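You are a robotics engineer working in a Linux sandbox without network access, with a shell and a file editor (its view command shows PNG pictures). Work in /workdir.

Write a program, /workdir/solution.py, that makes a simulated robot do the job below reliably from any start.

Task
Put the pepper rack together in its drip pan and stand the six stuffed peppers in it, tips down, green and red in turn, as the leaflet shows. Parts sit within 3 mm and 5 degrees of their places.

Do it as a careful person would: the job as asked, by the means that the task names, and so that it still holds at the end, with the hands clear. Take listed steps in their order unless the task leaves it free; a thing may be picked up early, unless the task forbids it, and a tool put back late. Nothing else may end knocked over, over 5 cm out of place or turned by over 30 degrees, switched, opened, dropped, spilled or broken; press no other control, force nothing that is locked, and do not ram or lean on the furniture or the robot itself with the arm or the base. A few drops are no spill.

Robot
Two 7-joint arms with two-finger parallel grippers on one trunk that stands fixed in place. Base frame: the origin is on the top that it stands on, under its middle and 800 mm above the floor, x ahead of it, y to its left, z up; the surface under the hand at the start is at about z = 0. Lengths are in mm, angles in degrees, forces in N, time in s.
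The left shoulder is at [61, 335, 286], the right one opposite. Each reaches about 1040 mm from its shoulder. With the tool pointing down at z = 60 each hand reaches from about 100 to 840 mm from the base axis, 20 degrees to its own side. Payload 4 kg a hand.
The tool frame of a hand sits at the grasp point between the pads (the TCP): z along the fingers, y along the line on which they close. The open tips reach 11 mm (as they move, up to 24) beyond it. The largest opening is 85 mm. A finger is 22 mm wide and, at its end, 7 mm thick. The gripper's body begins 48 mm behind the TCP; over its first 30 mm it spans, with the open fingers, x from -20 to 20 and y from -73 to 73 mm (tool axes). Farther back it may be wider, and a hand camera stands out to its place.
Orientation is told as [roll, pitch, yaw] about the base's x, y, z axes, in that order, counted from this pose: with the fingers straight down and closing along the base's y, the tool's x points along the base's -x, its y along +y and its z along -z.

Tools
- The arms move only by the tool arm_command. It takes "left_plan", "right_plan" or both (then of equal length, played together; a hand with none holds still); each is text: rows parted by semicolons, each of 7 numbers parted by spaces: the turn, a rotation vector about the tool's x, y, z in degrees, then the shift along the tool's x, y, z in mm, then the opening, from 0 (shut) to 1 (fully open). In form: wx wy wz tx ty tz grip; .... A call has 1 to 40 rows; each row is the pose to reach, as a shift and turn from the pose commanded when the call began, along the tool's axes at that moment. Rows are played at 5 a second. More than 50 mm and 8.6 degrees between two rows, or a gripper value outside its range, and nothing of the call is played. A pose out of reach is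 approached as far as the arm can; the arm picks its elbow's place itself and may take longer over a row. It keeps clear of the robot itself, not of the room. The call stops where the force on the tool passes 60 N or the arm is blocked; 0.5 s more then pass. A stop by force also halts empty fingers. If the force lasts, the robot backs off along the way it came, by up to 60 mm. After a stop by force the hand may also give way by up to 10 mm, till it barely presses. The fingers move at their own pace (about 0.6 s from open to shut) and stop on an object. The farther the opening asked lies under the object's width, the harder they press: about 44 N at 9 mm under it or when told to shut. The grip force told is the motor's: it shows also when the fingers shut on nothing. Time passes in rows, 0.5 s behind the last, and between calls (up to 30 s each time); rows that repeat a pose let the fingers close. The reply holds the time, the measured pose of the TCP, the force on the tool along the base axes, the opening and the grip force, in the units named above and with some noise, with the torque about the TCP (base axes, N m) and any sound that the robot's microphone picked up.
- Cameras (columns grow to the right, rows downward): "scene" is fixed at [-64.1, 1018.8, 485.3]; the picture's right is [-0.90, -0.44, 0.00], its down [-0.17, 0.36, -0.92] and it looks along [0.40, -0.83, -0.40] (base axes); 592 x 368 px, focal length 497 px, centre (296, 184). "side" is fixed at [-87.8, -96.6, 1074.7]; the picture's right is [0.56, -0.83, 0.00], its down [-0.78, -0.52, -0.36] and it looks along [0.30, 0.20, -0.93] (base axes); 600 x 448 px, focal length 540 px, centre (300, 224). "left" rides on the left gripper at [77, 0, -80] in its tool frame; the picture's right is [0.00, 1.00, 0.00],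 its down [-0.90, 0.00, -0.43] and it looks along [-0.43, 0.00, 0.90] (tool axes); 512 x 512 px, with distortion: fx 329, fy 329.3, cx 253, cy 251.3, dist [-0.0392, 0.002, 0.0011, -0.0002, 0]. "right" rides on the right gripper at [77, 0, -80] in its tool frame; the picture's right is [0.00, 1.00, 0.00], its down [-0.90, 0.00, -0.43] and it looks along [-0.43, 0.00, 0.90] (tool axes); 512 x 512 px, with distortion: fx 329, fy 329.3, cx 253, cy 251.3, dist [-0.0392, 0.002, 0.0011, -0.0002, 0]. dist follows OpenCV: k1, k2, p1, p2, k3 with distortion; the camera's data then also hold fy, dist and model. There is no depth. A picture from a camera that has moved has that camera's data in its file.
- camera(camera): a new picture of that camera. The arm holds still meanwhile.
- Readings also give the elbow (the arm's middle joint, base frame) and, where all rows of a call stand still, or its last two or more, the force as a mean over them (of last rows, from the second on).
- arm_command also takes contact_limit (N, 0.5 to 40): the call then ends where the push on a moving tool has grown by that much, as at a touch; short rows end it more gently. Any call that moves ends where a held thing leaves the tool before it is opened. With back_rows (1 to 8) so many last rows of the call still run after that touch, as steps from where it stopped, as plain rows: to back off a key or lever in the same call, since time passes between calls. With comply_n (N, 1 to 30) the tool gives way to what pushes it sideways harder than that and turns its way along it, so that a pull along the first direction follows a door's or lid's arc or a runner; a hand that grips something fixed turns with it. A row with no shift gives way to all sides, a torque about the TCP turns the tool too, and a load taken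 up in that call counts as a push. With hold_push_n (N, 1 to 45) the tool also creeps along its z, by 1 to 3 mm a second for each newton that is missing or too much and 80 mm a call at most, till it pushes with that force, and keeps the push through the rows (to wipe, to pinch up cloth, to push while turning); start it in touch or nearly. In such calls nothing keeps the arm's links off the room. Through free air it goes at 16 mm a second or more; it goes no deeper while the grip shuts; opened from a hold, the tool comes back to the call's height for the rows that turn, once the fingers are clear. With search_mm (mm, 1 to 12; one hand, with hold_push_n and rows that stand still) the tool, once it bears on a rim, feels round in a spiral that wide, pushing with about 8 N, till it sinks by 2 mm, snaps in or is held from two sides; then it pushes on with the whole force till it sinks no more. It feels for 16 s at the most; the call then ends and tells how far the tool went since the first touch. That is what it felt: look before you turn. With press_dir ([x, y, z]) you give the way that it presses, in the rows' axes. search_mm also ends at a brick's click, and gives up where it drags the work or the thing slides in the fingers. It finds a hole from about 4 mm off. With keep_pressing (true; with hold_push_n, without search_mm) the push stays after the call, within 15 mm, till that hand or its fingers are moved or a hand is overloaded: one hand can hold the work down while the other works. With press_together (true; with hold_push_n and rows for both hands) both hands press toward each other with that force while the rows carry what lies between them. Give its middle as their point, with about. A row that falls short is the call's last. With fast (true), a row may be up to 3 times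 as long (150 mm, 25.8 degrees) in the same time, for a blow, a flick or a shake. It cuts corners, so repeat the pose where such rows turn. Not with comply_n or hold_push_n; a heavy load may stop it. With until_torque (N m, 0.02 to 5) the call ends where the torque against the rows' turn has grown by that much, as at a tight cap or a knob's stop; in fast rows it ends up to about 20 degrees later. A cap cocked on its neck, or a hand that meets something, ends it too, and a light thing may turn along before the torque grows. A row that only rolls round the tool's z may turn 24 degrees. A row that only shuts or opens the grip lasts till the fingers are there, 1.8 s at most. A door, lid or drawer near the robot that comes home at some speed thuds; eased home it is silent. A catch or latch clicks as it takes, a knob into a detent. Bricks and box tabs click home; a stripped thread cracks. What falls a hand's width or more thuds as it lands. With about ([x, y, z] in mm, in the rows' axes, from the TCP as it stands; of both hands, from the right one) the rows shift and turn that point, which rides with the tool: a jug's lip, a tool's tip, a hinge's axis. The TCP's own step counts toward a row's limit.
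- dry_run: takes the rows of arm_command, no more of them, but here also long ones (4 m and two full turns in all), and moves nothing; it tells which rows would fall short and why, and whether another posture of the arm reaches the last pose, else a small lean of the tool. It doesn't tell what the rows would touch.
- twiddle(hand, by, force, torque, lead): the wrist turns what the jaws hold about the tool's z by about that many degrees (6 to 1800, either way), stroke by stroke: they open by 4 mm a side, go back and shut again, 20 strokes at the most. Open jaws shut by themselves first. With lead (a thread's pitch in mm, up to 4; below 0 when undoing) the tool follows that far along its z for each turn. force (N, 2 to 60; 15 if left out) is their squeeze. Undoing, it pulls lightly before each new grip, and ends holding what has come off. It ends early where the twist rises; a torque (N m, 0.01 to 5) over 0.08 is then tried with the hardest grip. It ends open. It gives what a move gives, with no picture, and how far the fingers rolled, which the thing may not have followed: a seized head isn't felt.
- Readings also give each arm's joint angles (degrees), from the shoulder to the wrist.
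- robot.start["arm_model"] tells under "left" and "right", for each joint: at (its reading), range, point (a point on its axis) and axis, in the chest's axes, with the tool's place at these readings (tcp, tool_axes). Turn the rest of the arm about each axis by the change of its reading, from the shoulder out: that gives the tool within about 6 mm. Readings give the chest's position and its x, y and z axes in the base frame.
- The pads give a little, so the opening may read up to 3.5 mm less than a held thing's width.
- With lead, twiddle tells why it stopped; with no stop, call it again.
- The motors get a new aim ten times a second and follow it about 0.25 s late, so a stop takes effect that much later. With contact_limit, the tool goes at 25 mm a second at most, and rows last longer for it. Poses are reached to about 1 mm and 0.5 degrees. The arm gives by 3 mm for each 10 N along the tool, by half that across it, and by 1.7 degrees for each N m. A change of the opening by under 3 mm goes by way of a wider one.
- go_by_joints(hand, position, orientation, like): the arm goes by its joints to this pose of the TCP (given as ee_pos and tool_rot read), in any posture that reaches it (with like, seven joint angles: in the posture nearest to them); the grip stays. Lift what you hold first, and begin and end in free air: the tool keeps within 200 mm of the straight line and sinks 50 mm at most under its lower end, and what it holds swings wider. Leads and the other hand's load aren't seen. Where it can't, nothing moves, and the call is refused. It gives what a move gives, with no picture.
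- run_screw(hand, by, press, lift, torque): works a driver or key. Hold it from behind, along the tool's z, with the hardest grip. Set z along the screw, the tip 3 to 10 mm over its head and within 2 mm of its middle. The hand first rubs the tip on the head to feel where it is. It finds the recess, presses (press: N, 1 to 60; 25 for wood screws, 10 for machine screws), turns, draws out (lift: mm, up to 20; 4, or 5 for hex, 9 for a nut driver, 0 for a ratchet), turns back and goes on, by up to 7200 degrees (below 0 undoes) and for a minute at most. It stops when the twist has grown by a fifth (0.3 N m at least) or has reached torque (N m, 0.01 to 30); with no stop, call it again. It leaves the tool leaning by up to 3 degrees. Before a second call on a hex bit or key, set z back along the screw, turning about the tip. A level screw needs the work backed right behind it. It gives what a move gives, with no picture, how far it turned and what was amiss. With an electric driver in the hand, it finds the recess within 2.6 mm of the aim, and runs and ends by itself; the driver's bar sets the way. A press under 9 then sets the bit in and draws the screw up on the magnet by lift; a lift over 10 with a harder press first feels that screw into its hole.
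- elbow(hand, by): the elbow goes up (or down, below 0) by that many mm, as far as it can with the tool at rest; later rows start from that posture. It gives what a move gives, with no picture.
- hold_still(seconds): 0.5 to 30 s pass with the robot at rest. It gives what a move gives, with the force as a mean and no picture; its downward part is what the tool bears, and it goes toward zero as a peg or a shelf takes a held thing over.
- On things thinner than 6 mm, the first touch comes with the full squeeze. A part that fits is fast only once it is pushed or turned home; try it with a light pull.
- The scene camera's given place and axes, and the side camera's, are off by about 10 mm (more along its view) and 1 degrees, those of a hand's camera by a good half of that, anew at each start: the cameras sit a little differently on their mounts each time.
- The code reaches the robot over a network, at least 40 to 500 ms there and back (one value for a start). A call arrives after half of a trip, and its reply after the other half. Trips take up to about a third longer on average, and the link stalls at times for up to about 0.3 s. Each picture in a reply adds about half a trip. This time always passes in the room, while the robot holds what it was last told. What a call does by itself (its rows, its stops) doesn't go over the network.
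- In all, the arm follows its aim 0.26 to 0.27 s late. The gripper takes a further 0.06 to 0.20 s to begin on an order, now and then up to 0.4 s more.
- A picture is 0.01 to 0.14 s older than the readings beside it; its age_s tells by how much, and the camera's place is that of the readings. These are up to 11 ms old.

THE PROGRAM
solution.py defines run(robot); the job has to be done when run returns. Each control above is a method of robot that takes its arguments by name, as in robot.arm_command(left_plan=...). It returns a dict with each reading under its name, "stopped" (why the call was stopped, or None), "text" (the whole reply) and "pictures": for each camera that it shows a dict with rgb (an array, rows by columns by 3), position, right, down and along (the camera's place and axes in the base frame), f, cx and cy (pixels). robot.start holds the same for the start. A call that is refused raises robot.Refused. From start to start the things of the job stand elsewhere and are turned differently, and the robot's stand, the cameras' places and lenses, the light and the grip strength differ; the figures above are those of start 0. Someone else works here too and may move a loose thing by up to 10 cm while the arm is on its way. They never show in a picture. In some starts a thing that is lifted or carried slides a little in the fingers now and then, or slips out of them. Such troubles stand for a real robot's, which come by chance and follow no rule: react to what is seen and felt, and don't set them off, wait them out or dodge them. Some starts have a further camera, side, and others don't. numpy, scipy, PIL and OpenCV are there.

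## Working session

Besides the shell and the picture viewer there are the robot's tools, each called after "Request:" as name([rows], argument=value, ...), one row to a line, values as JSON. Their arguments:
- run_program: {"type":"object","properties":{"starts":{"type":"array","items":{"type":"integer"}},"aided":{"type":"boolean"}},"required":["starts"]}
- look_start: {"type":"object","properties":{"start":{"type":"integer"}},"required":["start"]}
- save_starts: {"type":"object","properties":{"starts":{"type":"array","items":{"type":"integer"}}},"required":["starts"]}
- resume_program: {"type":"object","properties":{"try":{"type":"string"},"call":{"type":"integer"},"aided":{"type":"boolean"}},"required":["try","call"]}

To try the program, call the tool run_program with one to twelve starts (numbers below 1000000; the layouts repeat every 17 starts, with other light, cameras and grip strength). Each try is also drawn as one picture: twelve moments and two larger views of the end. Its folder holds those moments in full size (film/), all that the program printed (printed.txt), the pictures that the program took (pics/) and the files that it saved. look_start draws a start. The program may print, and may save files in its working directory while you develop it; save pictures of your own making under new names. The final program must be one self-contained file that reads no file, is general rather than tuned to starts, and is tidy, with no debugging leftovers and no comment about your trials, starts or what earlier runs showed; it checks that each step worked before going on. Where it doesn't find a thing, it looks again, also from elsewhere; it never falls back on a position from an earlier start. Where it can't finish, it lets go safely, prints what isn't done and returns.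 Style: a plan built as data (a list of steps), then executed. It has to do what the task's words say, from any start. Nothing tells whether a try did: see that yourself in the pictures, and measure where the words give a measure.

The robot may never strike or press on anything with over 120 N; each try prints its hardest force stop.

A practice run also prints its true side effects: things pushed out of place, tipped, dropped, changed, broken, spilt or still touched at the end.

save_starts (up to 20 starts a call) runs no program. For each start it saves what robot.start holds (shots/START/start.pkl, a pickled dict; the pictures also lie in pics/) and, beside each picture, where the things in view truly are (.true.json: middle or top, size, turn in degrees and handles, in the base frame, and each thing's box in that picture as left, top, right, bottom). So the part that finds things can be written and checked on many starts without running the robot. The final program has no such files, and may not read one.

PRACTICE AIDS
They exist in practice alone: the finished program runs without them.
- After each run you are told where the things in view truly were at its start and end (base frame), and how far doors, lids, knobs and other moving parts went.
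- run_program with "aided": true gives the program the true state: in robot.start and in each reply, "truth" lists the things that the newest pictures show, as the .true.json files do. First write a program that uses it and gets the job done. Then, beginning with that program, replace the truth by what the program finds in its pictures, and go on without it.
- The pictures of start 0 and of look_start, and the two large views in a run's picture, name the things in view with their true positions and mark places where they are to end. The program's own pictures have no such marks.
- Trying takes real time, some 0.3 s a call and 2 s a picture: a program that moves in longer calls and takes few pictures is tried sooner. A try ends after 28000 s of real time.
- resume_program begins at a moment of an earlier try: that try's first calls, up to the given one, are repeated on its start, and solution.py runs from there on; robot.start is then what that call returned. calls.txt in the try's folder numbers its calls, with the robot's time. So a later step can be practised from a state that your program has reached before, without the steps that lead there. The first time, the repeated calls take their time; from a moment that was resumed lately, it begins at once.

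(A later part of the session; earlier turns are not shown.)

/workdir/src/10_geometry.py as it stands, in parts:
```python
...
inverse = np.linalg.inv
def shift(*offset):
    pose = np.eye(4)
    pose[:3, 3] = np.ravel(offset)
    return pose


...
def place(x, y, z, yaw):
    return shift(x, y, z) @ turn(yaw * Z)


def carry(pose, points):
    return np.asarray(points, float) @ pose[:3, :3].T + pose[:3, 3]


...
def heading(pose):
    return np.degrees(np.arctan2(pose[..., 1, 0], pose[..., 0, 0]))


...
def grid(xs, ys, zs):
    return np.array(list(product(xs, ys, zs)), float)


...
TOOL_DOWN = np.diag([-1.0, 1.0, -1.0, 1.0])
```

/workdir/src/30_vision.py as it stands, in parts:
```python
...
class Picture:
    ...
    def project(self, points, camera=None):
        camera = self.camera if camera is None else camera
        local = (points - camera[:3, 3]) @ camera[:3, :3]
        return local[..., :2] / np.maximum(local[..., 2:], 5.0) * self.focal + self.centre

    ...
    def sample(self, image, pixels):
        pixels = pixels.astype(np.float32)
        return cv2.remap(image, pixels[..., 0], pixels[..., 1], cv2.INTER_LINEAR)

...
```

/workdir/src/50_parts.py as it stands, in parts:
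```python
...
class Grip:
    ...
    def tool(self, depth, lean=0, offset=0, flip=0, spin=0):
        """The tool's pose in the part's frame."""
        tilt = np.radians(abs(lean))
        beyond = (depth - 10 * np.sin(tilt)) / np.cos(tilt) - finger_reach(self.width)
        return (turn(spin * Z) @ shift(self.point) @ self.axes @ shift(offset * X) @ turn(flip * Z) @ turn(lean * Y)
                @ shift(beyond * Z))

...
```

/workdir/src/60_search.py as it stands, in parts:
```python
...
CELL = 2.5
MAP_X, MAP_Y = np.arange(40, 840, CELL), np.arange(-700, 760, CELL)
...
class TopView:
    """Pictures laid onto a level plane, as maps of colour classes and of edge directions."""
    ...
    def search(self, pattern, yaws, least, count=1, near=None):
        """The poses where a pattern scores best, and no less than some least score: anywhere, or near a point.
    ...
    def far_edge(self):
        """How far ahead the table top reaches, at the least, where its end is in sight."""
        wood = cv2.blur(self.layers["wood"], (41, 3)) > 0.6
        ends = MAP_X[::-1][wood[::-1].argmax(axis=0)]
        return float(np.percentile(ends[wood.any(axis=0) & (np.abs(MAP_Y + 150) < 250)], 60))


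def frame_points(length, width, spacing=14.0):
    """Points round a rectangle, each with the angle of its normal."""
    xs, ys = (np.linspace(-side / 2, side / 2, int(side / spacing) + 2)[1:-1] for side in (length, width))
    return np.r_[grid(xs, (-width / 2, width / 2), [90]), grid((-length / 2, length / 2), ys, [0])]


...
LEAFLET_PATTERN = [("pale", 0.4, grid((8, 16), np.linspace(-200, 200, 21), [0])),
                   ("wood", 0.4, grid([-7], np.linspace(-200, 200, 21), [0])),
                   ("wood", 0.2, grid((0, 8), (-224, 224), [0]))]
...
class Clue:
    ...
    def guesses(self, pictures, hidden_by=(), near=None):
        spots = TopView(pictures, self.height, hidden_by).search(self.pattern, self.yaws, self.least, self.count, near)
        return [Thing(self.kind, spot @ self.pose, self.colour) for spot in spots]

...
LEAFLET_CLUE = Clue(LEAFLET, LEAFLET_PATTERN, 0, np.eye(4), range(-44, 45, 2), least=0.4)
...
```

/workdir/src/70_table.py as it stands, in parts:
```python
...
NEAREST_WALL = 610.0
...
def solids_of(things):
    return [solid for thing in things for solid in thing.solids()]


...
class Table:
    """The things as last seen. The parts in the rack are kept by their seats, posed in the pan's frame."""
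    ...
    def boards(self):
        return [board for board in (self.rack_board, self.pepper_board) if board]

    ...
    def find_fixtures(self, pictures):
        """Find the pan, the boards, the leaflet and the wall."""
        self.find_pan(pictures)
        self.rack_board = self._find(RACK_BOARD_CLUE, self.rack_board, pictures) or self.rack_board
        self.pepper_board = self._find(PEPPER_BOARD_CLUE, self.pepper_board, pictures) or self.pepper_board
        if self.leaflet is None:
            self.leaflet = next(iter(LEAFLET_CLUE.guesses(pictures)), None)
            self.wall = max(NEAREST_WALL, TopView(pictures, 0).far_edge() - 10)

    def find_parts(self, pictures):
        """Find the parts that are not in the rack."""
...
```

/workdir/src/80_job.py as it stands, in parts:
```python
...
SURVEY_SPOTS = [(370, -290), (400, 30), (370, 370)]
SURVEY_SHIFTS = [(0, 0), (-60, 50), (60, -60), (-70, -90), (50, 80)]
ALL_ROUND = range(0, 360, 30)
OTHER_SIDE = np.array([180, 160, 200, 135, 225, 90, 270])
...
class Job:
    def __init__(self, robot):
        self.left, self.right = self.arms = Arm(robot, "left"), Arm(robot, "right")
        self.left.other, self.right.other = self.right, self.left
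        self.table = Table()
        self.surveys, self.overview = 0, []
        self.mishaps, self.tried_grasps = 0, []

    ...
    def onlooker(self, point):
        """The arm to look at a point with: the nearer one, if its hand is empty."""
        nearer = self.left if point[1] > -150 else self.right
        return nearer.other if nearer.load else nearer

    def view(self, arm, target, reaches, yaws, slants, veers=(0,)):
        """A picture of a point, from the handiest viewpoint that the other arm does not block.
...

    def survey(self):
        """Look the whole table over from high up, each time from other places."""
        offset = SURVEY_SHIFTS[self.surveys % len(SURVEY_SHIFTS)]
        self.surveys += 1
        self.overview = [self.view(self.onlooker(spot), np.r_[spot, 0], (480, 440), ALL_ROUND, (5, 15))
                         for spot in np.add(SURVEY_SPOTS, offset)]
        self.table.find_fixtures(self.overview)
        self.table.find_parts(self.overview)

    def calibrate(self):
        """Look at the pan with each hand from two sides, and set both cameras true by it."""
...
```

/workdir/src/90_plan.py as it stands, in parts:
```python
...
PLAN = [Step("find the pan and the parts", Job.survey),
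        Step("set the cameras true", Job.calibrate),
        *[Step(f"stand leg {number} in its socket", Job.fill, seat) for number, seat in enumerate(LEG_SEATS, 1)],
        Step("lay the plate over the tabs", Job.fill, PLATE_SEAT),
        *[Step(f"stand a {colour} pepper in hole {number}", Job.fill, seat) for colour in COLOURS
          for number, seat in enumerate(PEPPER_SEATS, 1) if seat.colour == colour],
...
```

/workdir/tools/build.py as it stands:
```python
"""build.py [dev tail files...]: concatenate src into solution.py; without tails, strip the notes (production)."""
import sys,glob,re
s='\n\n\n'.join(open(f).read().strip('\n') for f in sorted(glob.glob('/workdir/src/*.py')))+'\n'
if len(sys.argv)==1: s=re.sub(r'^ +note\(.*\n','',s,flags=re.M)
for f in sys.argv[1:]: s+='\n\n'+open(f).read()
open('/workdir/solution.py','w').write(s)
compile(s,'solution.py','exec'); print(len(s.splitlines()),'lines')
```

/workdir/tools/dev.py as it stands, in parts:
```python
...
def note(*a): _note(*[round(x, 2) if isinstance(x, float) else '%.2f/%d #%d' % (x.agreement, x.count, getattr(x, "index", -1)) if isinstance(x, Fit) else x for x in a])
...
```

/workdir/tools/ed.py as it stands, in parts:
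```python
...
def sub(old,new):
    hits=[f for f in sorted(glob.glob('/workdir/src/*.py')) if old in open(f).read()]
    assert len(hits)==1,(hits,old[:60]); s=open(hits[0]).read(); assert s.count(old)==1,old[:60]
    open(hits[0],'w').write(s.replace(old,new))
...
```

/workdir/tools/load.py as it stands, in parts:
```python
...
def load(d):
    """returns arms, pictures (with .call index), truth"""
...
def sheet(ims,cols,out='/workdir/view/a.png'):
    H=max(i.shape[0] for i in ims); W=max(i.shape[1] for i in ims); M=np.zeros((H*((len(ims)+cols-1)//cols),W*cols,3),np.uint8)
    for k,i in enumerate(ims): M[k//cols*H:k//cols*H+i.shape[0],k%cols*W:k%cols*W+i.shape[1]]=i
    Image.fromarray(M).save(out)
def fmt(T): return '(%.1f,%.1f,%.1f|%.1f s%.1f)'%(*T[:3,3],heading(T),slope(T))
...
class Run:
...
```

```bash
cd /workdir && cat > tools/leaflet.py <<'E'
exec(open('/workdir/tools/load.py').read())
import os
def cases():
    cache='/tmp/leaf_cases.pkl'
    if os.path.exists(cache): return pickle.load(open(cache,'rb'))
    out=[];seen=set()
    for f in sorted(glob.glob('/workdir/runs/*/fits.pkl'),reverse=True):
        d=f.split('/')[-2]; s=d.split('start')[-1]
        if d<'016' or s in seen: continue
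        try: A,P,T=load(d); F=pickle.load(open(f,'rb'))
        except Exception as e: continue
        if len(P)<7 or P[0].tool[2,3]<360 or P[0].tool[1,3]>-200: continue
        st=pickle.load(open(f'/workdir/runs/{d}/log.pkl','rb'))[0]
        tr={t['name']:t for t in (T+list(st.get('truth',[])))[::-1]}
        if 'leaflet' not in tr: continue
        seen.add(s); by={p.call:p for p in P}
        for x in F:
            for c,m in zip(x['calls'],x['mounts']):
                if c in by: by[c].arm.mount=m
        for a in A.values(): a.robot=None
        out.append((d,tr,P[:3]))
    pickle.dump(out,open(cache,'wb')); return out
def true_pose(t):
    yaw=[v for k,v in t.items() if 'turn' in k][0]
    return place(t['centre'][0],t['centre'][1],0,yaw+90)@shift(-66.7*X)
def scored(view,pattern,yaws):
    lo,hi=0.0,1.0
    p=view.search(pattern,yaws,0.01)
    if not p: return None,0
    p=p[0]; s=0
    for layer,w,pts in pattern:
        q=carry(p,pts); i=np.round((q[:,0]-MAP_X[0])/CELL).astype(int); j=np.round((q[:,1]-MAP_Y[0])/CELL).astype(int)
        ok=(i>=0)&(i<len(MAP_X))&(j>=0)&(j<len(MAP_Y))
        s+=w*view.layers[layer][i[ok],j[ok]].sum()/len(pts)
    return p,s
if __name__=='__main__':
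    for d,tr,P in cases():
        t=Table(); t.leaflet=1; t.find_fixtures(P); T0=true_pose(tr['leaflet'])
        line='%-15s %s'%(d,fmt(T0))
        for hid in ([],solids_of([t.pan,*t.boards()])):
            p,s=scored(TopView(P,0,hid),LEAFLET_PATTERN,LEAFLET_CLUE.yaws); e=inverse(T0)@p
            line+='   %.2f %5.0f %5.0f %4.0f'%(s,e[0,3],e[1,3],heading(e))
        print(line,flush=True)
E
timeout 570 python3 tools/leaflet.py
```

```text
Traceback (most recent call last):
  File "/workdir/tools/leaflet.py", line 38, in <module>
    t=Table(); t.leaflet=1; t.find_fixtures(P); T0=true_pose(tr['leaflet'])
                                                   ~~~~~~~~~^^^^^^^^^^^^^^^
  File "/workdir/tools/leaflet.py", line 24, in true_pose
    yaw=[v for k,v in t.items() if 'turn' in k][0]
        ~~~~~~~~~~~~~~~~~~~~~~~~~~~~~~~~~~~~~~~^^^
IndexError: list index out of range
```

```bash
cd /workdir && python3 -c "
exec(open('tools/leaflet.py').read().split('if __name__')[0])
c=cases(); print(len(c), c[0][1]['leaflet'])"
```

```text
48 {'name': 'leaflet', 'centre': [642.0, 490.0, 133.0], 'size': [420.0, 193.0, 265.0], 'yaw': -90.0, 'tilt': 0, 'foot_top_z': [0.0, 265.0]}
```

```bash
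cd /workdir && sed -i "s/yaw=\[v for k,v in t.items() if 'turn' in k\]\[0\]/yaw=t['yaw']/" tools/leaflet.py && timeout 570 python3 tools/leaflet.py
```

```text
032_start10009  (575.3,490.0,0.0|0.0 s0.0)   0.85  -273  -648  -10   0.72   -40   -12    6
030_start89     (525.3,390.0,0.0|0.0 s0.0)   1.00   -30    -2    0   1.00   -30    -2    0
030_start88     (484.3,403.7,0.0|2.0 s0.0)   1.00   -29     2    0   1.00   -29     2    0
030_start87     (510.3,416.0,0.0|0.0 s0.0)   1.00   -28     2    0   1.00   -28     2    0
030_start86     (565.4,479.5,0.0|3.0 s0.0)   1.00   -28     4   -1   1.00   -28     4   -1
030_start85     (452.3,463.0,0.0|0.0 s0.0)   1.00   -30     4    0   1.00   -30     4    0
030_start84     (559.3,465.0,0.0|0.0 s0.0)   1.00   -29     5    0   1.00   -29     5    0
030_start83     (524.4,300.5,0.0|-3.0 s0.0)   1.00   -30     3   -1   1.00   -30     3   -1
030_start82     (467.3,385.7,0.0|2.0 s0.0)   1.00   -30     3    0   1.00   -30     3    0
030_start81     (575.3,490.0,0.0|0.0 s0.0)   1.00   -28     0    0   1.00   -28     0    0
030_start80     (561.3,463.0,0.0|0.0 s0.0)   1.00   -29     4    0   1.00   -29     4    0
030_start79     (575.3,490.0,0.0|0.0 s0.0)   1.00   -28     0    0   1.00   -28     0    0
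030_start78     (575.3,290.0,0.0|0.0 s0.0)   1.00   -28     0    0   1.00   -30     0    0
029_start75     (486.3,436.0,0.0|0.0 s0.0)   1.00   -31     4    0   1.00   -31     4    0
028_start77     (502.4,413.5,0.0|3.0 s0.0)   1.00   -30     1    1   1.00   -30     1    1
028_start76     (575.3,390.0,0.0|0.0 s0.0)   1.00   -28    -2    0   1.00   -28    -2    0
028_start74     (477.3,463.8,0.0|1.0 s0.0)   1.00   -30     2    1   1.00   -30     2    1
028_start73     (570.3,483.8,0.0|1.0 s0.0)   1.00   -28     4    1   1.00   -28     4    1
028_start71     (484.3,403.7,0.0|2.0 s0.0)   1.00   -29     2    0   1.00   -29     2    0
027_start72     (525.3,390.0,0.0|0.0 s0.0)   1.00   -30    -2    0   1.00   -30    -2    0
026_start69     (565.4,479.5,0.0|3.0 s0.0)   0.90   -28   -58    1   0.90   -28   -58    1
024_start70     (510.3,416.0,0.0|0.0 s0.0)   1.00   -30     2    0   1.00   -30     2    0
023_start65     (467.3,386.7,0.0|2.0 s0.0)   1.00   -30    -3    0   1.00   -30    -3    0
021_start68     (452.3,463.0,0.0|0.0 s0.0)   1.00   -30     4    0   1.00   -30     4    0
021_start67     (559.3,465.0,0.0|0.0 s0.0)   1.00   -29     5    0   1.00   -29     5    0
021_start66     (524.4,300.5,0.0|-3.0 s0.0)   1.00   -29     0   -1   1.00   -29     0   -1
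021_start60     (503.4,413.5,0.0|3.0 s0.0)   1.00   -31     1    1   1.00   -31     1    1
021_start59     (575.3,390.0,0.0|0.0 s0.0)   1.00   -28    -2    0   1.00   -28    -2    0
020_start64     (575.3,490.0,0.0|0.0 s0.0)   1.00   -28     0    0   1.00   -28     0    0
020_start63     (561.3,463.0,0.0|0.0 s0.0)   1.00   -29     4    0   1.00   -29     4    0
020_start62     (575.3,490.0,0.0|0.0 s0.0)   1.00   -30    -2    0   1.00   -30    -2    0
020_start61     (575.3,290.0,0.0|0.0 s0.0)   1.00   -28    -2    0   1.00   -28    -2    0
019_start58     (486.3,436.0,0.0|0.0 s0.0)   1.00   -29     4    0   1.00   -29     4    0
019_start57     (477.3,463.8,0.0|1.0 s0.0)   1.00   -30     2    1   1.00   -30     2    1
019_start56     (570.3,483.8,0.0|1.0 s0.0)   1.00   -28     4    1   1.00   -28     4    1
019_start55     (525.3,390.0,0.0|0.0 s0.0)   1.00   -28     0    0   1.00   -28     0    0
019_start54     (484.3,403.7,0.0|2.0 s0.0)   1.00   -29     2    0   1.00   -29     2    0
019_start41     (486.3,436.0,0.0|0.0 s0.0)   1.00   -29     2    0   1.00   -29     2    0
018_start53     (510.3,416.0,0.0|0.0 s0.0)   1.00   -28     2    0   1.00   -28     2    0
018_start52     (565.4,479.5,0.0|3.0 s0.0)   1.00   -28     4   -1   1.00   -28     4   -1
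018_start51     (452.3,463.0,0.0|0.0 s0.0)   1.00   -30     4    0   1.00   -30     4    0
018_start50     (559.3,465.0,0.0|0.0 s0.0)   1.00   -29     5    0   1.00   -29     5    0
018_start49     (524.4,300.5,0.0|-3.0 s0.0)   1.00   -30     5   -1   1.00   -30     5   -1
017_start48     (467.3,385.7,0.0|2.0 s0.0)   1.00   -27     0    0   1.00   -27     0    0
017_start44     (575.3,290.0,0.0|0.0 s0.0)   1.00   -28     0    0   1.00   -28    -2    0
016_start47     (575.3,490.0,0.0|0.0 s0.0)   1.00   -28     2    0   1.00   -28     2    0
016_start46     (561.3,463.0,0.0|0.0 s0.0)   1.00   -29     4    0   1.00   -29     4    0
016_start24     (486.3,436.0,0.0|0.0 s0.0)   1.00   -29     4    0   1.00   -29     4    0
```

```bash
cd /workdir && sed -n 1,56p src/30_vision.py; cat > /tmp/d3.py <<'E'
exec(open('/workdir/tools/leaflet.py').read().split('if __name__')[0])
ims=[]
for d,tr,P in cases():
    if d in('032_start10009','026_start69','030_start81'):
        v=TopView(P,0); im=np.dstack([v.layers['wood'],v.layers['pale'],v.layers['pale']])*255
        ims.append(np.clip(im,0,255).astype(np.uint8)[::-1,::-1].copy()); 
        ims.append(cv2.resize(np.clip(P[2].rgb,0,255).astype(np.uint8),(320,320)))
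        p=P[2]; T0=true_pose(tr['leaflet'])@shift(-29*X)
        for name,pts in(('leaf',carry(T0,grid((8,16),np.linspace(-200,100,21),[0]))),('board',carry(place(*tr['rack board']['centre'][:2],8,tr['rack board']['yaw']),frame_points(276,206)*(X+Y)))):
            c=p.sample(p.rgb,p.project(pts)[None])[0]; m=np.median(c,0); print(d,name,m,(m[0]-m[2])/m.sum())
sheet(ims,2)
E
python3 /tmp/d3.py
```

```text
# ---------------------------------------------------------------------------------------------
# Pictures
# ---------------------------------------------------------------------------------------------

CAMERA_TILT = 25.45
CAMERA_MOUNT = shift(77, 0, -80) @ turn(-CAMERA_TILT * Y) @ turn(90 * Z)
WOOD_COLOUR = np.array([170.0, 116.0, 82.0])


def hand_solids(opening):
    """Convex solids in the tool frame that enclose the fingers and the front of the gripper."""
    half, tip = opening / 2, finger_reach(opening)
    solids = [grid((-35, 35), (-40, 40), (-75, -66))]
    for side in (-1, 1):
        solids.append(grid((-12, 12), (side * (half - 0.7), side * (half + 9)), (tip + 1.5, tip - 40)))
        solids.append(grid((-12, 12), (side * half, side * (half + 14)), (tip - 7, tip - 40)))
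        solids.append(np.r_[grid((-20, 20), (side * (half - 4), side * (half + 24)), [tip - 36]),
                            grid((-20, 20), (side * 5, side * 75), [-70])])
    return solids


class Picture:
    """A hand camera's picture, without its distortion and balanced on the colour of the table."""

    def __init__(self, data, arm):
        self.arm, self.tool = arm, arm.pose
        self.focal = np.array([data["f"], data.get("fy", data["f"])], float)
        self.centre = np.array([data["cx"], data["cy"]], float)
        lens = np.array([[self.focal[0], 0, self.centre[0]], [0, self.focal[1], self.centre[1]], [0, 0, 1]])
        raw = np.asarray(data["rgb"], np.float32)
        self.size = raw.shape[1::-1]
        maps = cv2.initUndistortRectifyMap(lens, np.array(data.get("dist", [0] * 5), float), None, lens,
                                           self.size, cv2.CV_32FC1)
        self.rgb = cv2.remap(raw, *maps, cv2.INTER_CUBIC, borderMode=cv2.BORDER_REPLICATE) * self._gains(raw)
        self.fingers = [carry(each.pose, solid) for each in (arm, arm.other) for solid in hand_solids(each.width)]
        self.links = np.r_[arm.balls()[:12], arm.other.balls()]

    @staticmethod
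    def _gains(raw):
        red, green, blue = np.moveaxis(raw[::4, ::4], 2, 0)
        share = (green - blue) / np.maximum(red - blue, 1)
        wood = (red > 1.45 * blue) & (red > 45) & (share > 0.2) & (share < 0.6)
        if wood.mean() < 0.03:
            return np.ones(3, np.float32)
        return (WOOD_COLOUR / np.median(raw[::4, ::4][wood], axis=0)).astype(np.float32)

    @property
    def camera(self):
        return self.tool @ self.arm.mount

    def project(self, points, camera=None):
        camera = self.camera if camera is None else camera
        local = (points - camera[:3, 3]) @ camera[:3, :3]
        return local[..., :2] / np.maximum(local[..., 2:], 5.0) * self.focal + self.centre

032_start10009 leaf [206.67 189.2  171.2 ] 0.06253439
032_start10009 board [220.19 201.14 186.14] 0.05606377
030_start81 leaf [206.98 188.26 170.48] 0.064525366
030_start81 board [225.43 207.57 190.13] 0.05664523
026_start69 leaf [212.56 193.44 175.12] 0.064433426
026_start69 board [234.69 214.28 197.25] 0.057941597
```

View /workdir/view/a.png

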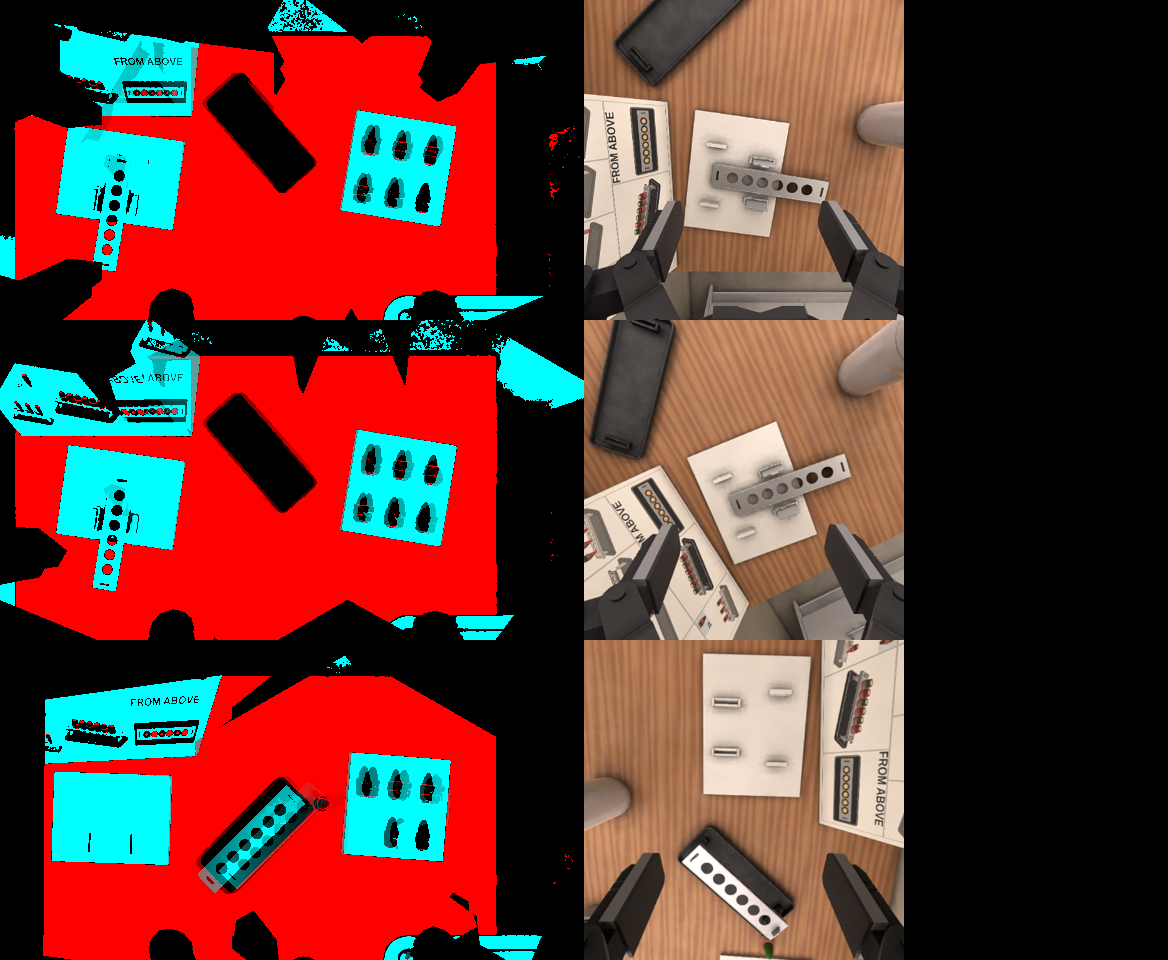

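```bash
cd /workdir && cat tools/ed.py && python3 - <<'E'
exec(open('tools/ed.py').read())
sub('''        """Find the pan, the boards, the leaflet and the wall."""
''','''        """Find the pan and the boards."""
''')
sub('''        if self.leaflet is None:
            self.leaflet = next(iter(LEAFLET_CLUE.guesses(pictures)), None)
            self.wall = max(NEAREST_WALL, TopView(pictures, 0).far_edge() - 10)
''','''
    def find_furniture(self, pictures):
        """Find the wall, and the leaflet by its foot, for which a board's edge must not be taken."""
        self.leaflet = next(iter(LEAFLET_CLUE.guesses(pictures, solids_of(self.boards()))), None)
        self.wall = max(NEAREST_WALL, TopView(pictures, 0).far_edge() - 10)
        note("furniture", self.leaflet and fmt(self.leaflet.pose), self.wall)
''')
sub('''        self.surveys, self.overview = 0, []
''','''        self.surveys, self.overview, self.wide_views = 0, [], []
''')
sub('''    def survey(self):
        """Look the whole table over from high up, each time from other places."""
        offset = SURVEY_SHIFTS[self.surveys % len(SURVEY_SHIFTS)]
        self.surveys += 1
        self.overview = [self.view(self.onlooker(spot), np.r_[spot, 0], (480, 440), ALL_ROUND, (5, 15))
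                         for spot in np.add(SURVEY_SPOTS, offset)]
        self.table.find_fixtures(self.overview)
        self.table.find_parts(self.overview)
''','''    def view_from_above(self, spot, yaws):
        picture = self.view(self.onlooker(spot), np.r_[spot, 0], (480, 440), yaws, (5, 15))
        self.wide_views = [picture, *self.wide_views][:WIDE_VIEWS_KEPT]
        return picture

    def survey(self):
        """Look the whole table over from high up, each time from other places.

        The fingers may hide much of the leaflet's foot, so it is first looked at from two sides.
        """
        spots = np.add(SURVEY_SPOTS, SURVEY_SHIFTS[self.surveys % len(SURVEY_SHIFTS)])
        self.surveys += 1
        self.overview = [self.view_from_above(spot, ALL_ROUND) for spot in spots]
        if self.table.leaflet is None:
            self.view_from_above(spots[-1], heading(self.overview[-1].tool @ TOOL_DOWN) + OTHER_SIDE)
        self.table.find_fixtures(self.overview)
        self.table.find_furniture(self.wide_views)
        self.table.find_parts(self.overview)
''')
sub('''            self.table.find_fixtures(self.overview)
        self.table.find_parts(self.overview)
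        note("mounts"''','''            self.table.find_fixtures(self.overview)
        self.table.find_furniture(self.wide_views)
        self.table.find_parts(self.overview)
        note("mounts"''')
sub('''ALL_ROUND = range''','''WIDE_VIEWS_KEPT = 10
ALL_ROUND = range''')
E
cat > tools/look_only.py <<'E'
PLAN[2:] = []
E
python3 tools/build.py tools/look_only.py tools/rec.py tools/dev.py; cat tools/moved.py | head -20
```

```text
import glob
def sub(old,new):
    hits=[f for f in sorted(glob.glob('/workdir/src/*.py')) if old in open(f).read()]
    assert len(hits)==1,(hits,old[:60]); s=open(hits[0]).read(); assert s.count(old)==1,old[:60]
    open(hits[0],'w').write(s.replace(old,new))
def block(start,end,new):
    "replace from start up to (not including) end"
    hits=[f for f in sorted(glob.glob('/workdir/src/*.py')) if start in open(f).read()]
    assert len(hits)==1,(hits,start[:60]); s=open(hits[0]).read(); assert s.count(start)==1,start[:60]
    a=s.index(start); b=s.index(end,a+1) if end else len(s); open(hits[0],'w').write(s[:a]+new+s[b:])
2049 lines
"""moved.py RUN name...: when the true places of named things changed"""
import pickle,sys
st,log=pickle.load(open(f'/workdir/runs/{sys.argv[1]}/log.pkl','rb'))
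for name in sys.argv[2:]:
    last=None
    for i,(n,k,r) in enumerate(log):
        if isinstance(r,str) or n!='camera': continue
        ts=[(t['centre'],t['yaw'],t['tilt']) for t in r.get('truth',[]) if name in t['name']]
        new=[t for t in ts if last is None or t not in last]
        if new: print(name,i+1,new); last=(last or [])+new
```

Request:
run_program(starts=[10009,10026,10043,100,101,103,107,112], aided=true)

```text
start 10009: the program ran to its end; ended at 43 s after 17 calls; force stops 0; side effects: none; picture: runs/033_start10009/film.png
truly, at the start (base frame, mm): drip pan middle [502.0, 106.0, 10.0], turned 41.0 degrees; rack leg middle [341.0, 514.0, 44.0], turned -98.0 degrees; rack leg middle [327.0, 415.0, 44.0], turned -98.0 degrees; holed rack plate middle [309.0, 470.0, 14.0], turned 171.0 degrees; green stuffed pepper middle [369.0, -150.0, 24.0], turned -99.0 degrees; red stuffed pepper middle [356.0, -224.0, 24.0], turned -99.0 degrees; green stuffed pepper middle [470.0, -243.0, 24.0], turned -99.0 degrees; red stuffed pepper middle [344.0, -298.0, 24.0], turned -99.0 degrees; green stuffed pepper middle [458.0, -317.0, 24.0], turned -99.0 degrees; red stuffed pepper middle [482.0, -169.0, 24.0], turned -99.0 degrees; pepper board middle [417.0, -237.0, 6.0], turned -99.0 degrees; rack board middle [394.0, 456.0, 13.0], turned -98.0 degrees; leaflet middle [642.0, 490.0, 133.0], turned -90.0 degrees
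truly, at the end (base frame, mm): drip pan middle [502.0, 106.0, 10.0], turned 41.0 degrees; rack leg middle [341.0, 514.0, 44.0], turned -98.0 degrees; rack leg middle [327.0, 415.0, 44.0], turned -98.0 degrees; holed rack plate middle [309.0, 470.0, 14.0], turned 171.0 degrees; green stuffed pepper middle [369.0, -150.0, 24.0], turned -99.0 degrees; red stuffed pepper middle [356.0, -224.0, 24.0], turned -99.0 degrees; green stuffed pepper middle [470.0, -243.0, 24.0], turned -99.0 degrees; red stuffed pepper middle [344.0, -298.0, 24.0], turned -99.0 degrees; green stuffed pepper middle [458.0, -317.0, 24.0], turned -99.0 degrees; red stuffed pepper middle [482.0, -169.0, 24.0], turned -99.0 degrees; pepper board middle [417.0, -237.0, 6.0], turned -99.0 degrees; rack board middle [394.0, 456.0, 13.0], turned -98.0 degrees; leaflet middle [642.0, 490.0, 133.0], turned -90.0 degrees

start 10026: the program ran to its end; ended at 41 s after 17 calls; force stops 0; side effects: none; picture: runs/033_start10026/film.png
truly, at the start (base frame, mm): drip pan middle [502.0, 106.0, 10.0], turned 41.0 degrees; rack leg middle [341.0, 514.0, 44.0], turned -98.0 degrees; rack leg middle [327.0, 415.0, 44.0], turned -98.0 degrees; holed rack plate middle [309.0, 470.0, 14.0], turned 171.0 degrees; green stuffed pepper middle [369.0, -150.0, 24.0], turned -99.0 degrees; red stuffed pepper middle [356.0, -224.0, 24.0], turned -99.0 degrees; green stuffed pepper middle [470.0, -243.0, 24.0], turned -99.0 degrees; red stuffed pepper middle [344.0, -298.0, 24.0], turned -99.0 degrees; green stuffed pepper middle [458.0, -317.0, 24.0], turned -99.0 degrees; red stuffed pepper middle [482.0, -169.0, 24.0], turned -99.0 degrees; pepper board middle [417.0, -237.0, 6.0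], turned -99.0 degrees; rack board middle [394.0, 456.0, 13.0], turned -98.0 degrees; leaflet middle [642.0, 490.0, 133.0], turned -90.0 degrees
truly, at the end (base frame, mm): drip pan middle [502.0, 106.0, 10.0], turned 41.0 degrees; rack leg middle [341.0, 514.0, 44.0], turned -98.0 degrees; rack leg middle [327.0, 415.0, 44.0], turned -98.0 degrees; holed rack plate middle [309.0, 470.0, 14.0], turned 171.0 degrees; green stuffed pepper middle [369.0, -150.0, 24.0], turned -99.0 degrees; red stuffed pepper middle [356.0, -224.0, 24.0], turned -99.0 degrees; green stuffed pepper middle [470.0, -243.0, 24.0], turned -99.0 degrees; red stuffed pepper middle [344.0, -298.0, 24.0], turned -99.0 degrees; green stuffed pepper middle [458.0, -317.0, 24.0], turned -99.0 degrees; red stuffed pepper middle [482.0, -169.0, 24.0], turned -99.0 degrees; pepper board middle [417.0, -237.0, 6.0], turned -99.0 degrees; rack board middle [394.0, 456.0, 13.0], turned -98.0 degrees; leaflet middle [642.0, 490.0, 133.0], turned -90.0 degrees

start 10043: the program ran to its end; ended at 40 s after 17 calls; force stops 0; side effects: none; picture: runs/033_start10043/film.png
truly, at the start (base frame, mm): drip pan middle [502.0, 106.0, 10.0], turned 41.0 degrees; rack leg middle [341.0, 514.0, 44.0], turned -98.0 degrees; rack leg middle [327.0, 415.0, 44.0], turned -98.0 degrees; holed rack plate middle [309.0, 470.0, 14.0], turned 171.0 degrees; green stuffed pepper middle [369.0, -150.0, 24.0], turned -99.0 degrees; red stuffed pepper middle [356.0, -224.0, 24.0], turned -99.0 degrees; green stuffed pepper middle [470.0, -243.0, 24.0], turned -99.0 degrees; red stuffed pepper middle [344.0, -298.0, 24.0], turned -99.0 degrees; green stuffed pepper middle [458.0, -317.0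, 24.0], turned -99.0 degrees; red stuffed pepper middle [482.0, -169.0, 24.0], turned -99.0 degrees; pepper board middle [417.0, -237.0, 6.0], turned -99.0 degrees; leaflet middle [642.0, 490.0, 133.0], turned -90.0 degrees; rack board middle [394.0, 456.0, 13.0], turned -98.0 degrees
truly, at the end (base frame, mm): drip pan middle [502.0, 106.0, 10.0], turned 41.0 degrees; rack leg middle [341.0, 514.0, 44.0], turned -98.0 degrees; rack leg middle [327.0, 415.0, 44.0], turned -98.0 degrees; holed rack plate middle [309.0, 470.0, 14.0], turned 171.0 degrees; green stuffed pepper middle [369.0, -150.0, 24.0], turned -99.0 degrees; red stuffed pepper middle [356.0, -224.0, 24.0], turned -99.0 degrees; green stuffed pepper middle [470.0, -243.0, 24.0], turned -99.0 degrees; red stuffed pepper middle [344.0, -298.0, 24.0], turned -99.0 degrees; green stuffed pepper middle [458.0, -317.0, 24.0], turned -99.0 degrees; red stuffed pepper middle [482.0, -169.0, 24.0], turned -99.0 degrees; pepper board middle [417.0, -237.0, 6.0], turned -99.0 degrees; rack board middle [394.0, 456.0, 13.0], turned -98.0 degrees; leaflet middle [642.0, 490.0, 133.0], turned -90.0 degrees

start 100: the program ran to its end; ended at 47 s after 17 calls; force stops 0; side effects: none; picture: runs/033_start100/film.png
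truly, at the start (base frame, mm): drip pan middle [328.0, -40.0, 10.0], turned 94.0 degrees; rack leg middle [290.0, 347.0, 44.0], turned -90.0 degrees; rack leg middle [291.0, 247.0, 44.0], turned -90.0 degrees; holed rack plate middle [400.0, 298.0, 22.0], turned -90.0 degrees; green stuffed pepper middle [237.0, -299.0, 24.0], turned -89.0 degrees; red stuffed pepper middle [238.0, -374.0, 24.0], turned -89.0 degrees; green stuffed pepper middle [353.0, -372.0, 24.0], turned -89.0 degrees; red stuffed pepper middle [239.0, -449.0, 24.0], turned -89.0 degrees; green stuffed pepper middle [354.0, -447.0, 24.0], turned -89.0 degrees; red stuffed pepper middle [352.0, -297.0, 24.0], turned -89.0 degrees; leaflet middle [591.0, 297.0, 133.0], turned -93.0 degrees; pepper board middle [300.0, -376.0, 6.0], turned -89.0 degrees; rack board middle [350.0, 297.0, 13.0], turned -90.0 degrees
truly, at the end (base frame, mm): drip pan middle [328.0, -40.0, 10.0], turned 94.0 degrees; rack leg middle [290.0, 347.0, 44.0], turned -90.0 degrees; rack leg middle [291.0, 247.0, 44.0], turned -90.0 degrees; holed rack plate middle [400.0, 298.0, 22.0], turned -90.0 degrees; green stuffed pepper middle [237.0, -299.0, 24.0], turned -89.0 degrees; red stuffed pepper middle [238.0, -374.0, 24.0], turned -89.0 degrees; green stuffed pepper middle [353.0, -372.0, 24.0], turned -89.0 degrees; red stuffed pepper middle [239.0, -449.0, 24.0], turned -89.0 degrees; green stuffed pepper middle [354.0, -447.0, 24.0], turned -89.0 degrees; red stuffed pepper middle [352.0, -297.0, 24.0], turned -89.0 degrees; pepper board middle [300.0, -376.0, 6.0], turned -89.0 degrees; rack board middle [350.0, 297.0, 13.0], turned -90.0 degrees; leaflet middle [591.0, 297.0, 133.0], turned -93.0 degrees

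start 101: the program ran to its end; ended at 40 s after 17 calls; force stops 0; side effects: none; picture: runs/033_start101/film.png
truly, at the start (base frame, mm): drip pan middle [414.0, 76.0, 10.0], turned 169.0 degrees; rack leg middle [322.0, 498.0, 44.0], turned -99.0 degrees; rack leg middle [307.0, 399.0, 44.0], turned -99.0 degrees; holed rack plate middle [423.0, 431.0, 22.0], turned -99.0 degrees; green stuffed pepper middle [279.0, -167.0, 24.0], turned -78.0 degrees; red stuffed pepper middle [294.0, -240.0, 24.0], turned -78.0 degrees; green stuffed pepper middle [407.0, -217.0, 24.0], turned -78.0 degrees; red stuffed pepper middle [310.0, -314.0, 24.0], turned -78.0 degrees; green stuffed pepper middle [422.0, -290.0, 24.0], turned -78.0 degrees; red stuffed pepper middle [391.0, -143.0, 24.0], turned -78.0 degrees; pepper board middle [356.0, -231.0, 6.0], turned -78.0 degrees; rack board middle [374.0, 439.0, 13.0], turned -99.0 degrees; leaflet middle [626.0, 465.0, 133.0], turned -90.0 degrees
truly, at the end (base frame, mm): drip pan middle [414.0, 76.0, 10.0], turned 169.0 degrees; rack leg middle [322.0, 498.0, 44.0], turned -99.0 degrees; rack leg middle [307.0, 399.0, 44.0], turned -99.0 degrees; holed rack plate middle [423.0, 431.0, 22.0], turned -99.0 degrees; green stuffed pepper middle [279.0, -167.0, 24.0], turned -78.0 degrees; red stuffed pepper middle [294.0, -240.0, 24.0], turned -78.0 degrees; green stuffed pepper middle [407.0, -217.0, 24.0], turned -78.0 degrees; red stuffed pepper middle [310.0, -314.0, 24.0], turned -78.0 degrees; green stuffed pepper middle [422.0, -290.0, 24.0], turned -78.0 degrees; red stuffed pepper middle [391.0, -143.0, 24.0], turned -78.0 degrees; pepper board middle [356.0, -231.0, 6.0], turned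 -78.0 degrees; rack board middle [374.0, 439.0, 13.0], turned -99.0 degrees; leaflet middle [626.0, 465.0, 133.0], turned -90.0 degrees

start 103: the program ran to its end; ended at 41 s after 17 calls; force stops 0; side effects: none; picture: runs/033_start103/film.png
truly, at the start (base frame, mm): drip pan middle [354.0, 120.0, 10.0], turned 135.0 degrees; rack leg middle [334.0, 531.0, 44.0], turned -92.0 degrees; rack leg middle [331.0, 431.0, 44.0], turned -92.0 degrees; holed rack plate middle [442.0, 477.0, 22.0], turned -92.0 degrees; green stuffed pepper middle [365.0, -150.0, 24.0], turned -94.0 degrees; red stuffed pepper middle [360.0, -225.0, 24.0], turned -94.0 degrees; green stuffed pepper middle [474.0, -234.0, 24.0], turned -94.0 degrees; red stuffed pepper middle [354.0, -300.0, 24.0], turned -94.0 degrees; green stuffed pepper middle [468.0, -309.0, 24.0], turned -94.0 degrees; red stuffed pepper middle [480.0, -159.0, 24.0], turned -94.0 degrees; pepper board middle [421.0, -233.0, 6.0], turned -94.0 degrees
truly, at the end (base frame, mm): drip pan middle [354.0, 120.0, 10.0], turned 135.0 degrees; rack leg middle [334.0, 531.0, 44.0], turned -92.0 degrees; rack leg middle [331.0, 431.0, 44.0], turned -92.0 degrees; holed rack plate middle [442.0, 477.0, 22.0], turned -92.0 degrees; green stuffed pepper middle [365.0, -150.0, 24.0], turned -94.0 degrees; red stuffed pepper middle [360.0, -225.0, 24.0], turned -94.0 degrees; green stuffed pepper middle [474.0, -234.0, 24.0], turned -94.0 degrees; red stuffed pepper middle [354.0, -300.0, 24.0], turned -94.0 degrees; green stuffed pepper middle [468.0, -309.0, 24.0], turned -94.0 degrees; red stuffed pepper middle [480.0, -159.0, 24.0], turned -94.0 degrees; pepper board middle [421.0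, -233.0, 6.0], turned -94.0 degrees; rack board middle [392.0, 479.0, 13.0], turned -92.0 degrees

start 107: the program ran to its end; ended at 42 s after 17 calls; force stops 0; side effects: none; picture: runs/033_start107/film.png
truly, at the start (base frame, mm): drip pan middle [457.0, 79.0, 10.0], turned -179.0 degrees; rack leg middle [333.0, 444.0, 44.0], turned -102.0 degrees; rack leg middle [313.0, 347.0, 44.0], turned -102.0 degrees; holed rack plate middle [431.0, 373.0, 22.0], turned -102.0 degrees; green stuffed pepper middle [430.0, -124.0, 24.0], turned -120.0 degrees; red stuffed pepper middle [393.0, -189.0, 24.0], turned -120.0 degrees; green stuffed pepper middle [493.0, -246.0, 24.0], turned -120.0 degrees; red stuffed pepper middle [356.0, -254.0, 24.0], turned -120.0 degrees; green stuffed pepper middle [456.0, -311.0, 24.0], turned -120.0 degrees; red stuffed pepper middle [530.0, -181.0, 24.0], turned -120.0 degrees; pepper board middle [446.0, -222.0, 6.0], turned -120.0 degrees; rack board middle [382.0, 383.0, 13.0], turned -102.0 degrees
truly, at the end (base frame, mm): drip pan middle [457.0, 79.0, 10.0], turned -179.0 degrees; rack leg middle [333.0, 444.0, 44.0], turned -102.0 degrees; rack leg middle [313.0, 347.0, 44.0], turned -102.0 degrees; holed rack plate middle [431.0, 373.0, 22.0], turned -102.0 degrees; green stuffed pepper middle [430.0, -124.0, 24.0], turned -120.0 degrees; red stuffed pepper middle [393.0, -189.0, 24.0], turned -120.0 degrees; green stuffed pepper middle [493.0, -246.0, 24.0], turned -120.0 degrees; red stuffed pepper middle [356.0, -254.0, 24.0], turned -120.0 degrees; green stuffed pepper middle [456.0, -311.0, 24.0], turned -120.0 degrees; red stuffed pepper middle [530.0, -181.0, 24.0], turned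 -120.0 degrees; pepper board middle [446.0, -222.0, 6.0], turned -120.0 degrees; rack board middle [382.0, 383.0, 13.0], turned -102.0 degrees; leaflet middle [637.0, 485.0, 133.0], turned -89.0 degrees

start 112: the program ran to its end; ended at 44 s after 17 calls; force stops 0; side effects: none; picture: runs/033_start112/film.png
truly, at the start (base frame, mm): drip pan middle [483.0, -93.0, 10.0], turned 59.0 degrees; rack leg middle [340.0, 295.0, 44.0], turned -90.0 degrees; rack leg middle [340.0, 195.0, 44.0], turned -90.0 degrees; holed rack plate middle [306.0, 56.0, 6.0], turned -7.0 degrees; green stuffed pepper middle [399.0, -329.0, 24.0], turned -88.0 degrees; red stuffed pepper middle [402.0, -404.0, 24.0], turned -88.0 degrees; green stuffed pepper middle [517.0, -399.0, 24.0], turned -88.0 degrees; red stuffed pepper middle [406.0, -479.0, 24.0], turned -88.0 degrees; green stuffed pepper middle [521.0, -474.0, 24.0], turned -88.0 degrees; red stuffed pepper middle [514.0, -324.0, 24.0], turned -88.0 degrees; pepper board middle [464.0, -404.0, 6.0], turned -88.0 degrees; rack board middle [400.0, 245.0, 13.0], turned -90.0 degrees; leaflet middle [642.0, 290.0, 133.0], turned -90.0 degrees
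truly, at the end (base frame, mm): drip pan middle [483.0, -93.0, 10.0], turned 59.0 degrees; rack leg middle [340.0, 295.0, 44.0], turned -90.0 degrees; rack leg middle [340.0, 195.0, 44.0], turned -90.0 degrees; holed rack plate middle [306.0, 56.0, 6.0], turned -7.0 degrees; green stuffed pepper middle [399.0, -329.0, 24.0], turned -88.0 degrees; red stuffed pepper middle [402.0, -404.0, 24.0], turned -88.0 degrees; green stuffed pepper middle [517.0, -399.0, 24.0], turned -88.0 degrees; red stuffed pepper middle [406.0, -479.0, 24.0], turned -88.0 degrees; green stuffed pepper middle [521.0, -474.0, 24.0], turned -88.0 degrees; red stuffed pepper middle [514.0, -324.0, 24.0], turned -88.0 degrees; pepper board middle [464.0, -404.0, 6.0], turned -88.0 degrees; rack board middle [400.0, 245.0, 13.0], turned -90.0 degrees; leaflet middle [642.0, 290.0, 133.0], turned -90.0 degrees
```

```bash
cd /workdir && for d in runs/033_*; do echo $d; grep -E 'furniture|!!|noway' $d/trace.txt; done; grep -B1 -A1 'pic left' runs/033_start10009/trace.txt | head -14 | cut -c1-150
cat > /tmp/d4.py <<'E'
exec(open('/workdir/tools/load.py').read())
ims=[]
for d in('033_start10009','033_start100','033_start112'):
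    r=Run(d); ps=[r.P[c] for c in sorted(r.P)][:4]
    v=TopView(ps,0); im=np.dstack([v.layers['wood'],v.layers['pale'],v.layers['pale']])*255
    ims.append(np.clip(im,0,255).astype(np.uint8)[::-1,::-1].copy()); 
    ims.append(np.hstack([cv2.resize(np.clip(p.rgb,0,255).astype(np.uint8),(290,290)) for p in ps[2:]]))
sheet(ims,2)
E
python3 /tmp/d4.py
```

```text
runs/033_start100
furniture (495.0,300.0,0.0|-2.0 s0.0) 690.0
furniture (495.0,302.5,0.0|-4.0 s0.0) 685.0
runs/033_start10009
furniture (540.0,487.5,0.0|0.0 s0.0) 725.0
furniture (547.5,490.0,0.0|0.0 s0.0) 735.0
runs/033_start10026
furniture (542.5,487.5,0.0|0.0 s0.0) 725.0
furniture (547.5,492.5,0.0|0.0 s0.0) 735.0
runs/033_start10043
furniture (542.5,495.0,0.0|0.0 s0.0) 735.0
furniture (545.0,490.0,0.0|0.0 s0.0) 735.0
runs/033_start101
furniture (530.0,462.5,0.0|0.0 s0.0) 727.5
furniture (530.0,470.0,0.0|0.0 s0.0) 735.0
runs/033_start103
furniture (545.0,472.5,0.0|2.0 s0.0) 732.5
furniture (537.5,482.5,0.0|2.0 s0.0) 735.0
runs/033_start107
furniture (545.0,487.5,0.0|2.0 s0.0) 740.0
furniture (542.5,485.0,0.0|2.0 s0.0) 735.0
runs/033_start112
furniture (545.0,297.5,0.0|2.0 s0.0) 740.0
furniture (547.5,290.0,0.0|0.0 s0.0) 735.0
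   [3] t6 left rows10 [404.0, 38.8, 382.0] [0.0, 15.4, 60.0] w 85.3 0.0 F [-0.6, -1.2, 0.9]  
   [4] pic left
   [5] t9 left rows11 [369.8, 380.9, 381.0] [0.0, 15.4, 89.8] w 85.3 0.0 F [0.5, 0.8, -0.2]  
   [6] pic left
   [7] t12 left rows14 [359.5, 370.9, 380.0] [0.0, 15.4, 179.8] w 85.3 0.0 F [-0.8, 0.2, -1.2]  
   [8] pic left
furniture (540.0,487.5,0.0|0.0 s0.0) 725.0
--
   [14] t39 left rows13 [487.7, 127.7, 162.8] [-0.1, 12.4, 116.2] w 85.3 0.1 F [0.2, 0.6, -0.3]  
   [15] pic left
   [16] t42 left rows14 [477.2, 99.8, 163.2] [0.1, 12.3, -153.6] w 85.3 0.0 F [0.4, 0.1, 0.2]  
   [17] pic left
furniture (547.5,490.0,0.0|0.0 s0.0) 735.0
```

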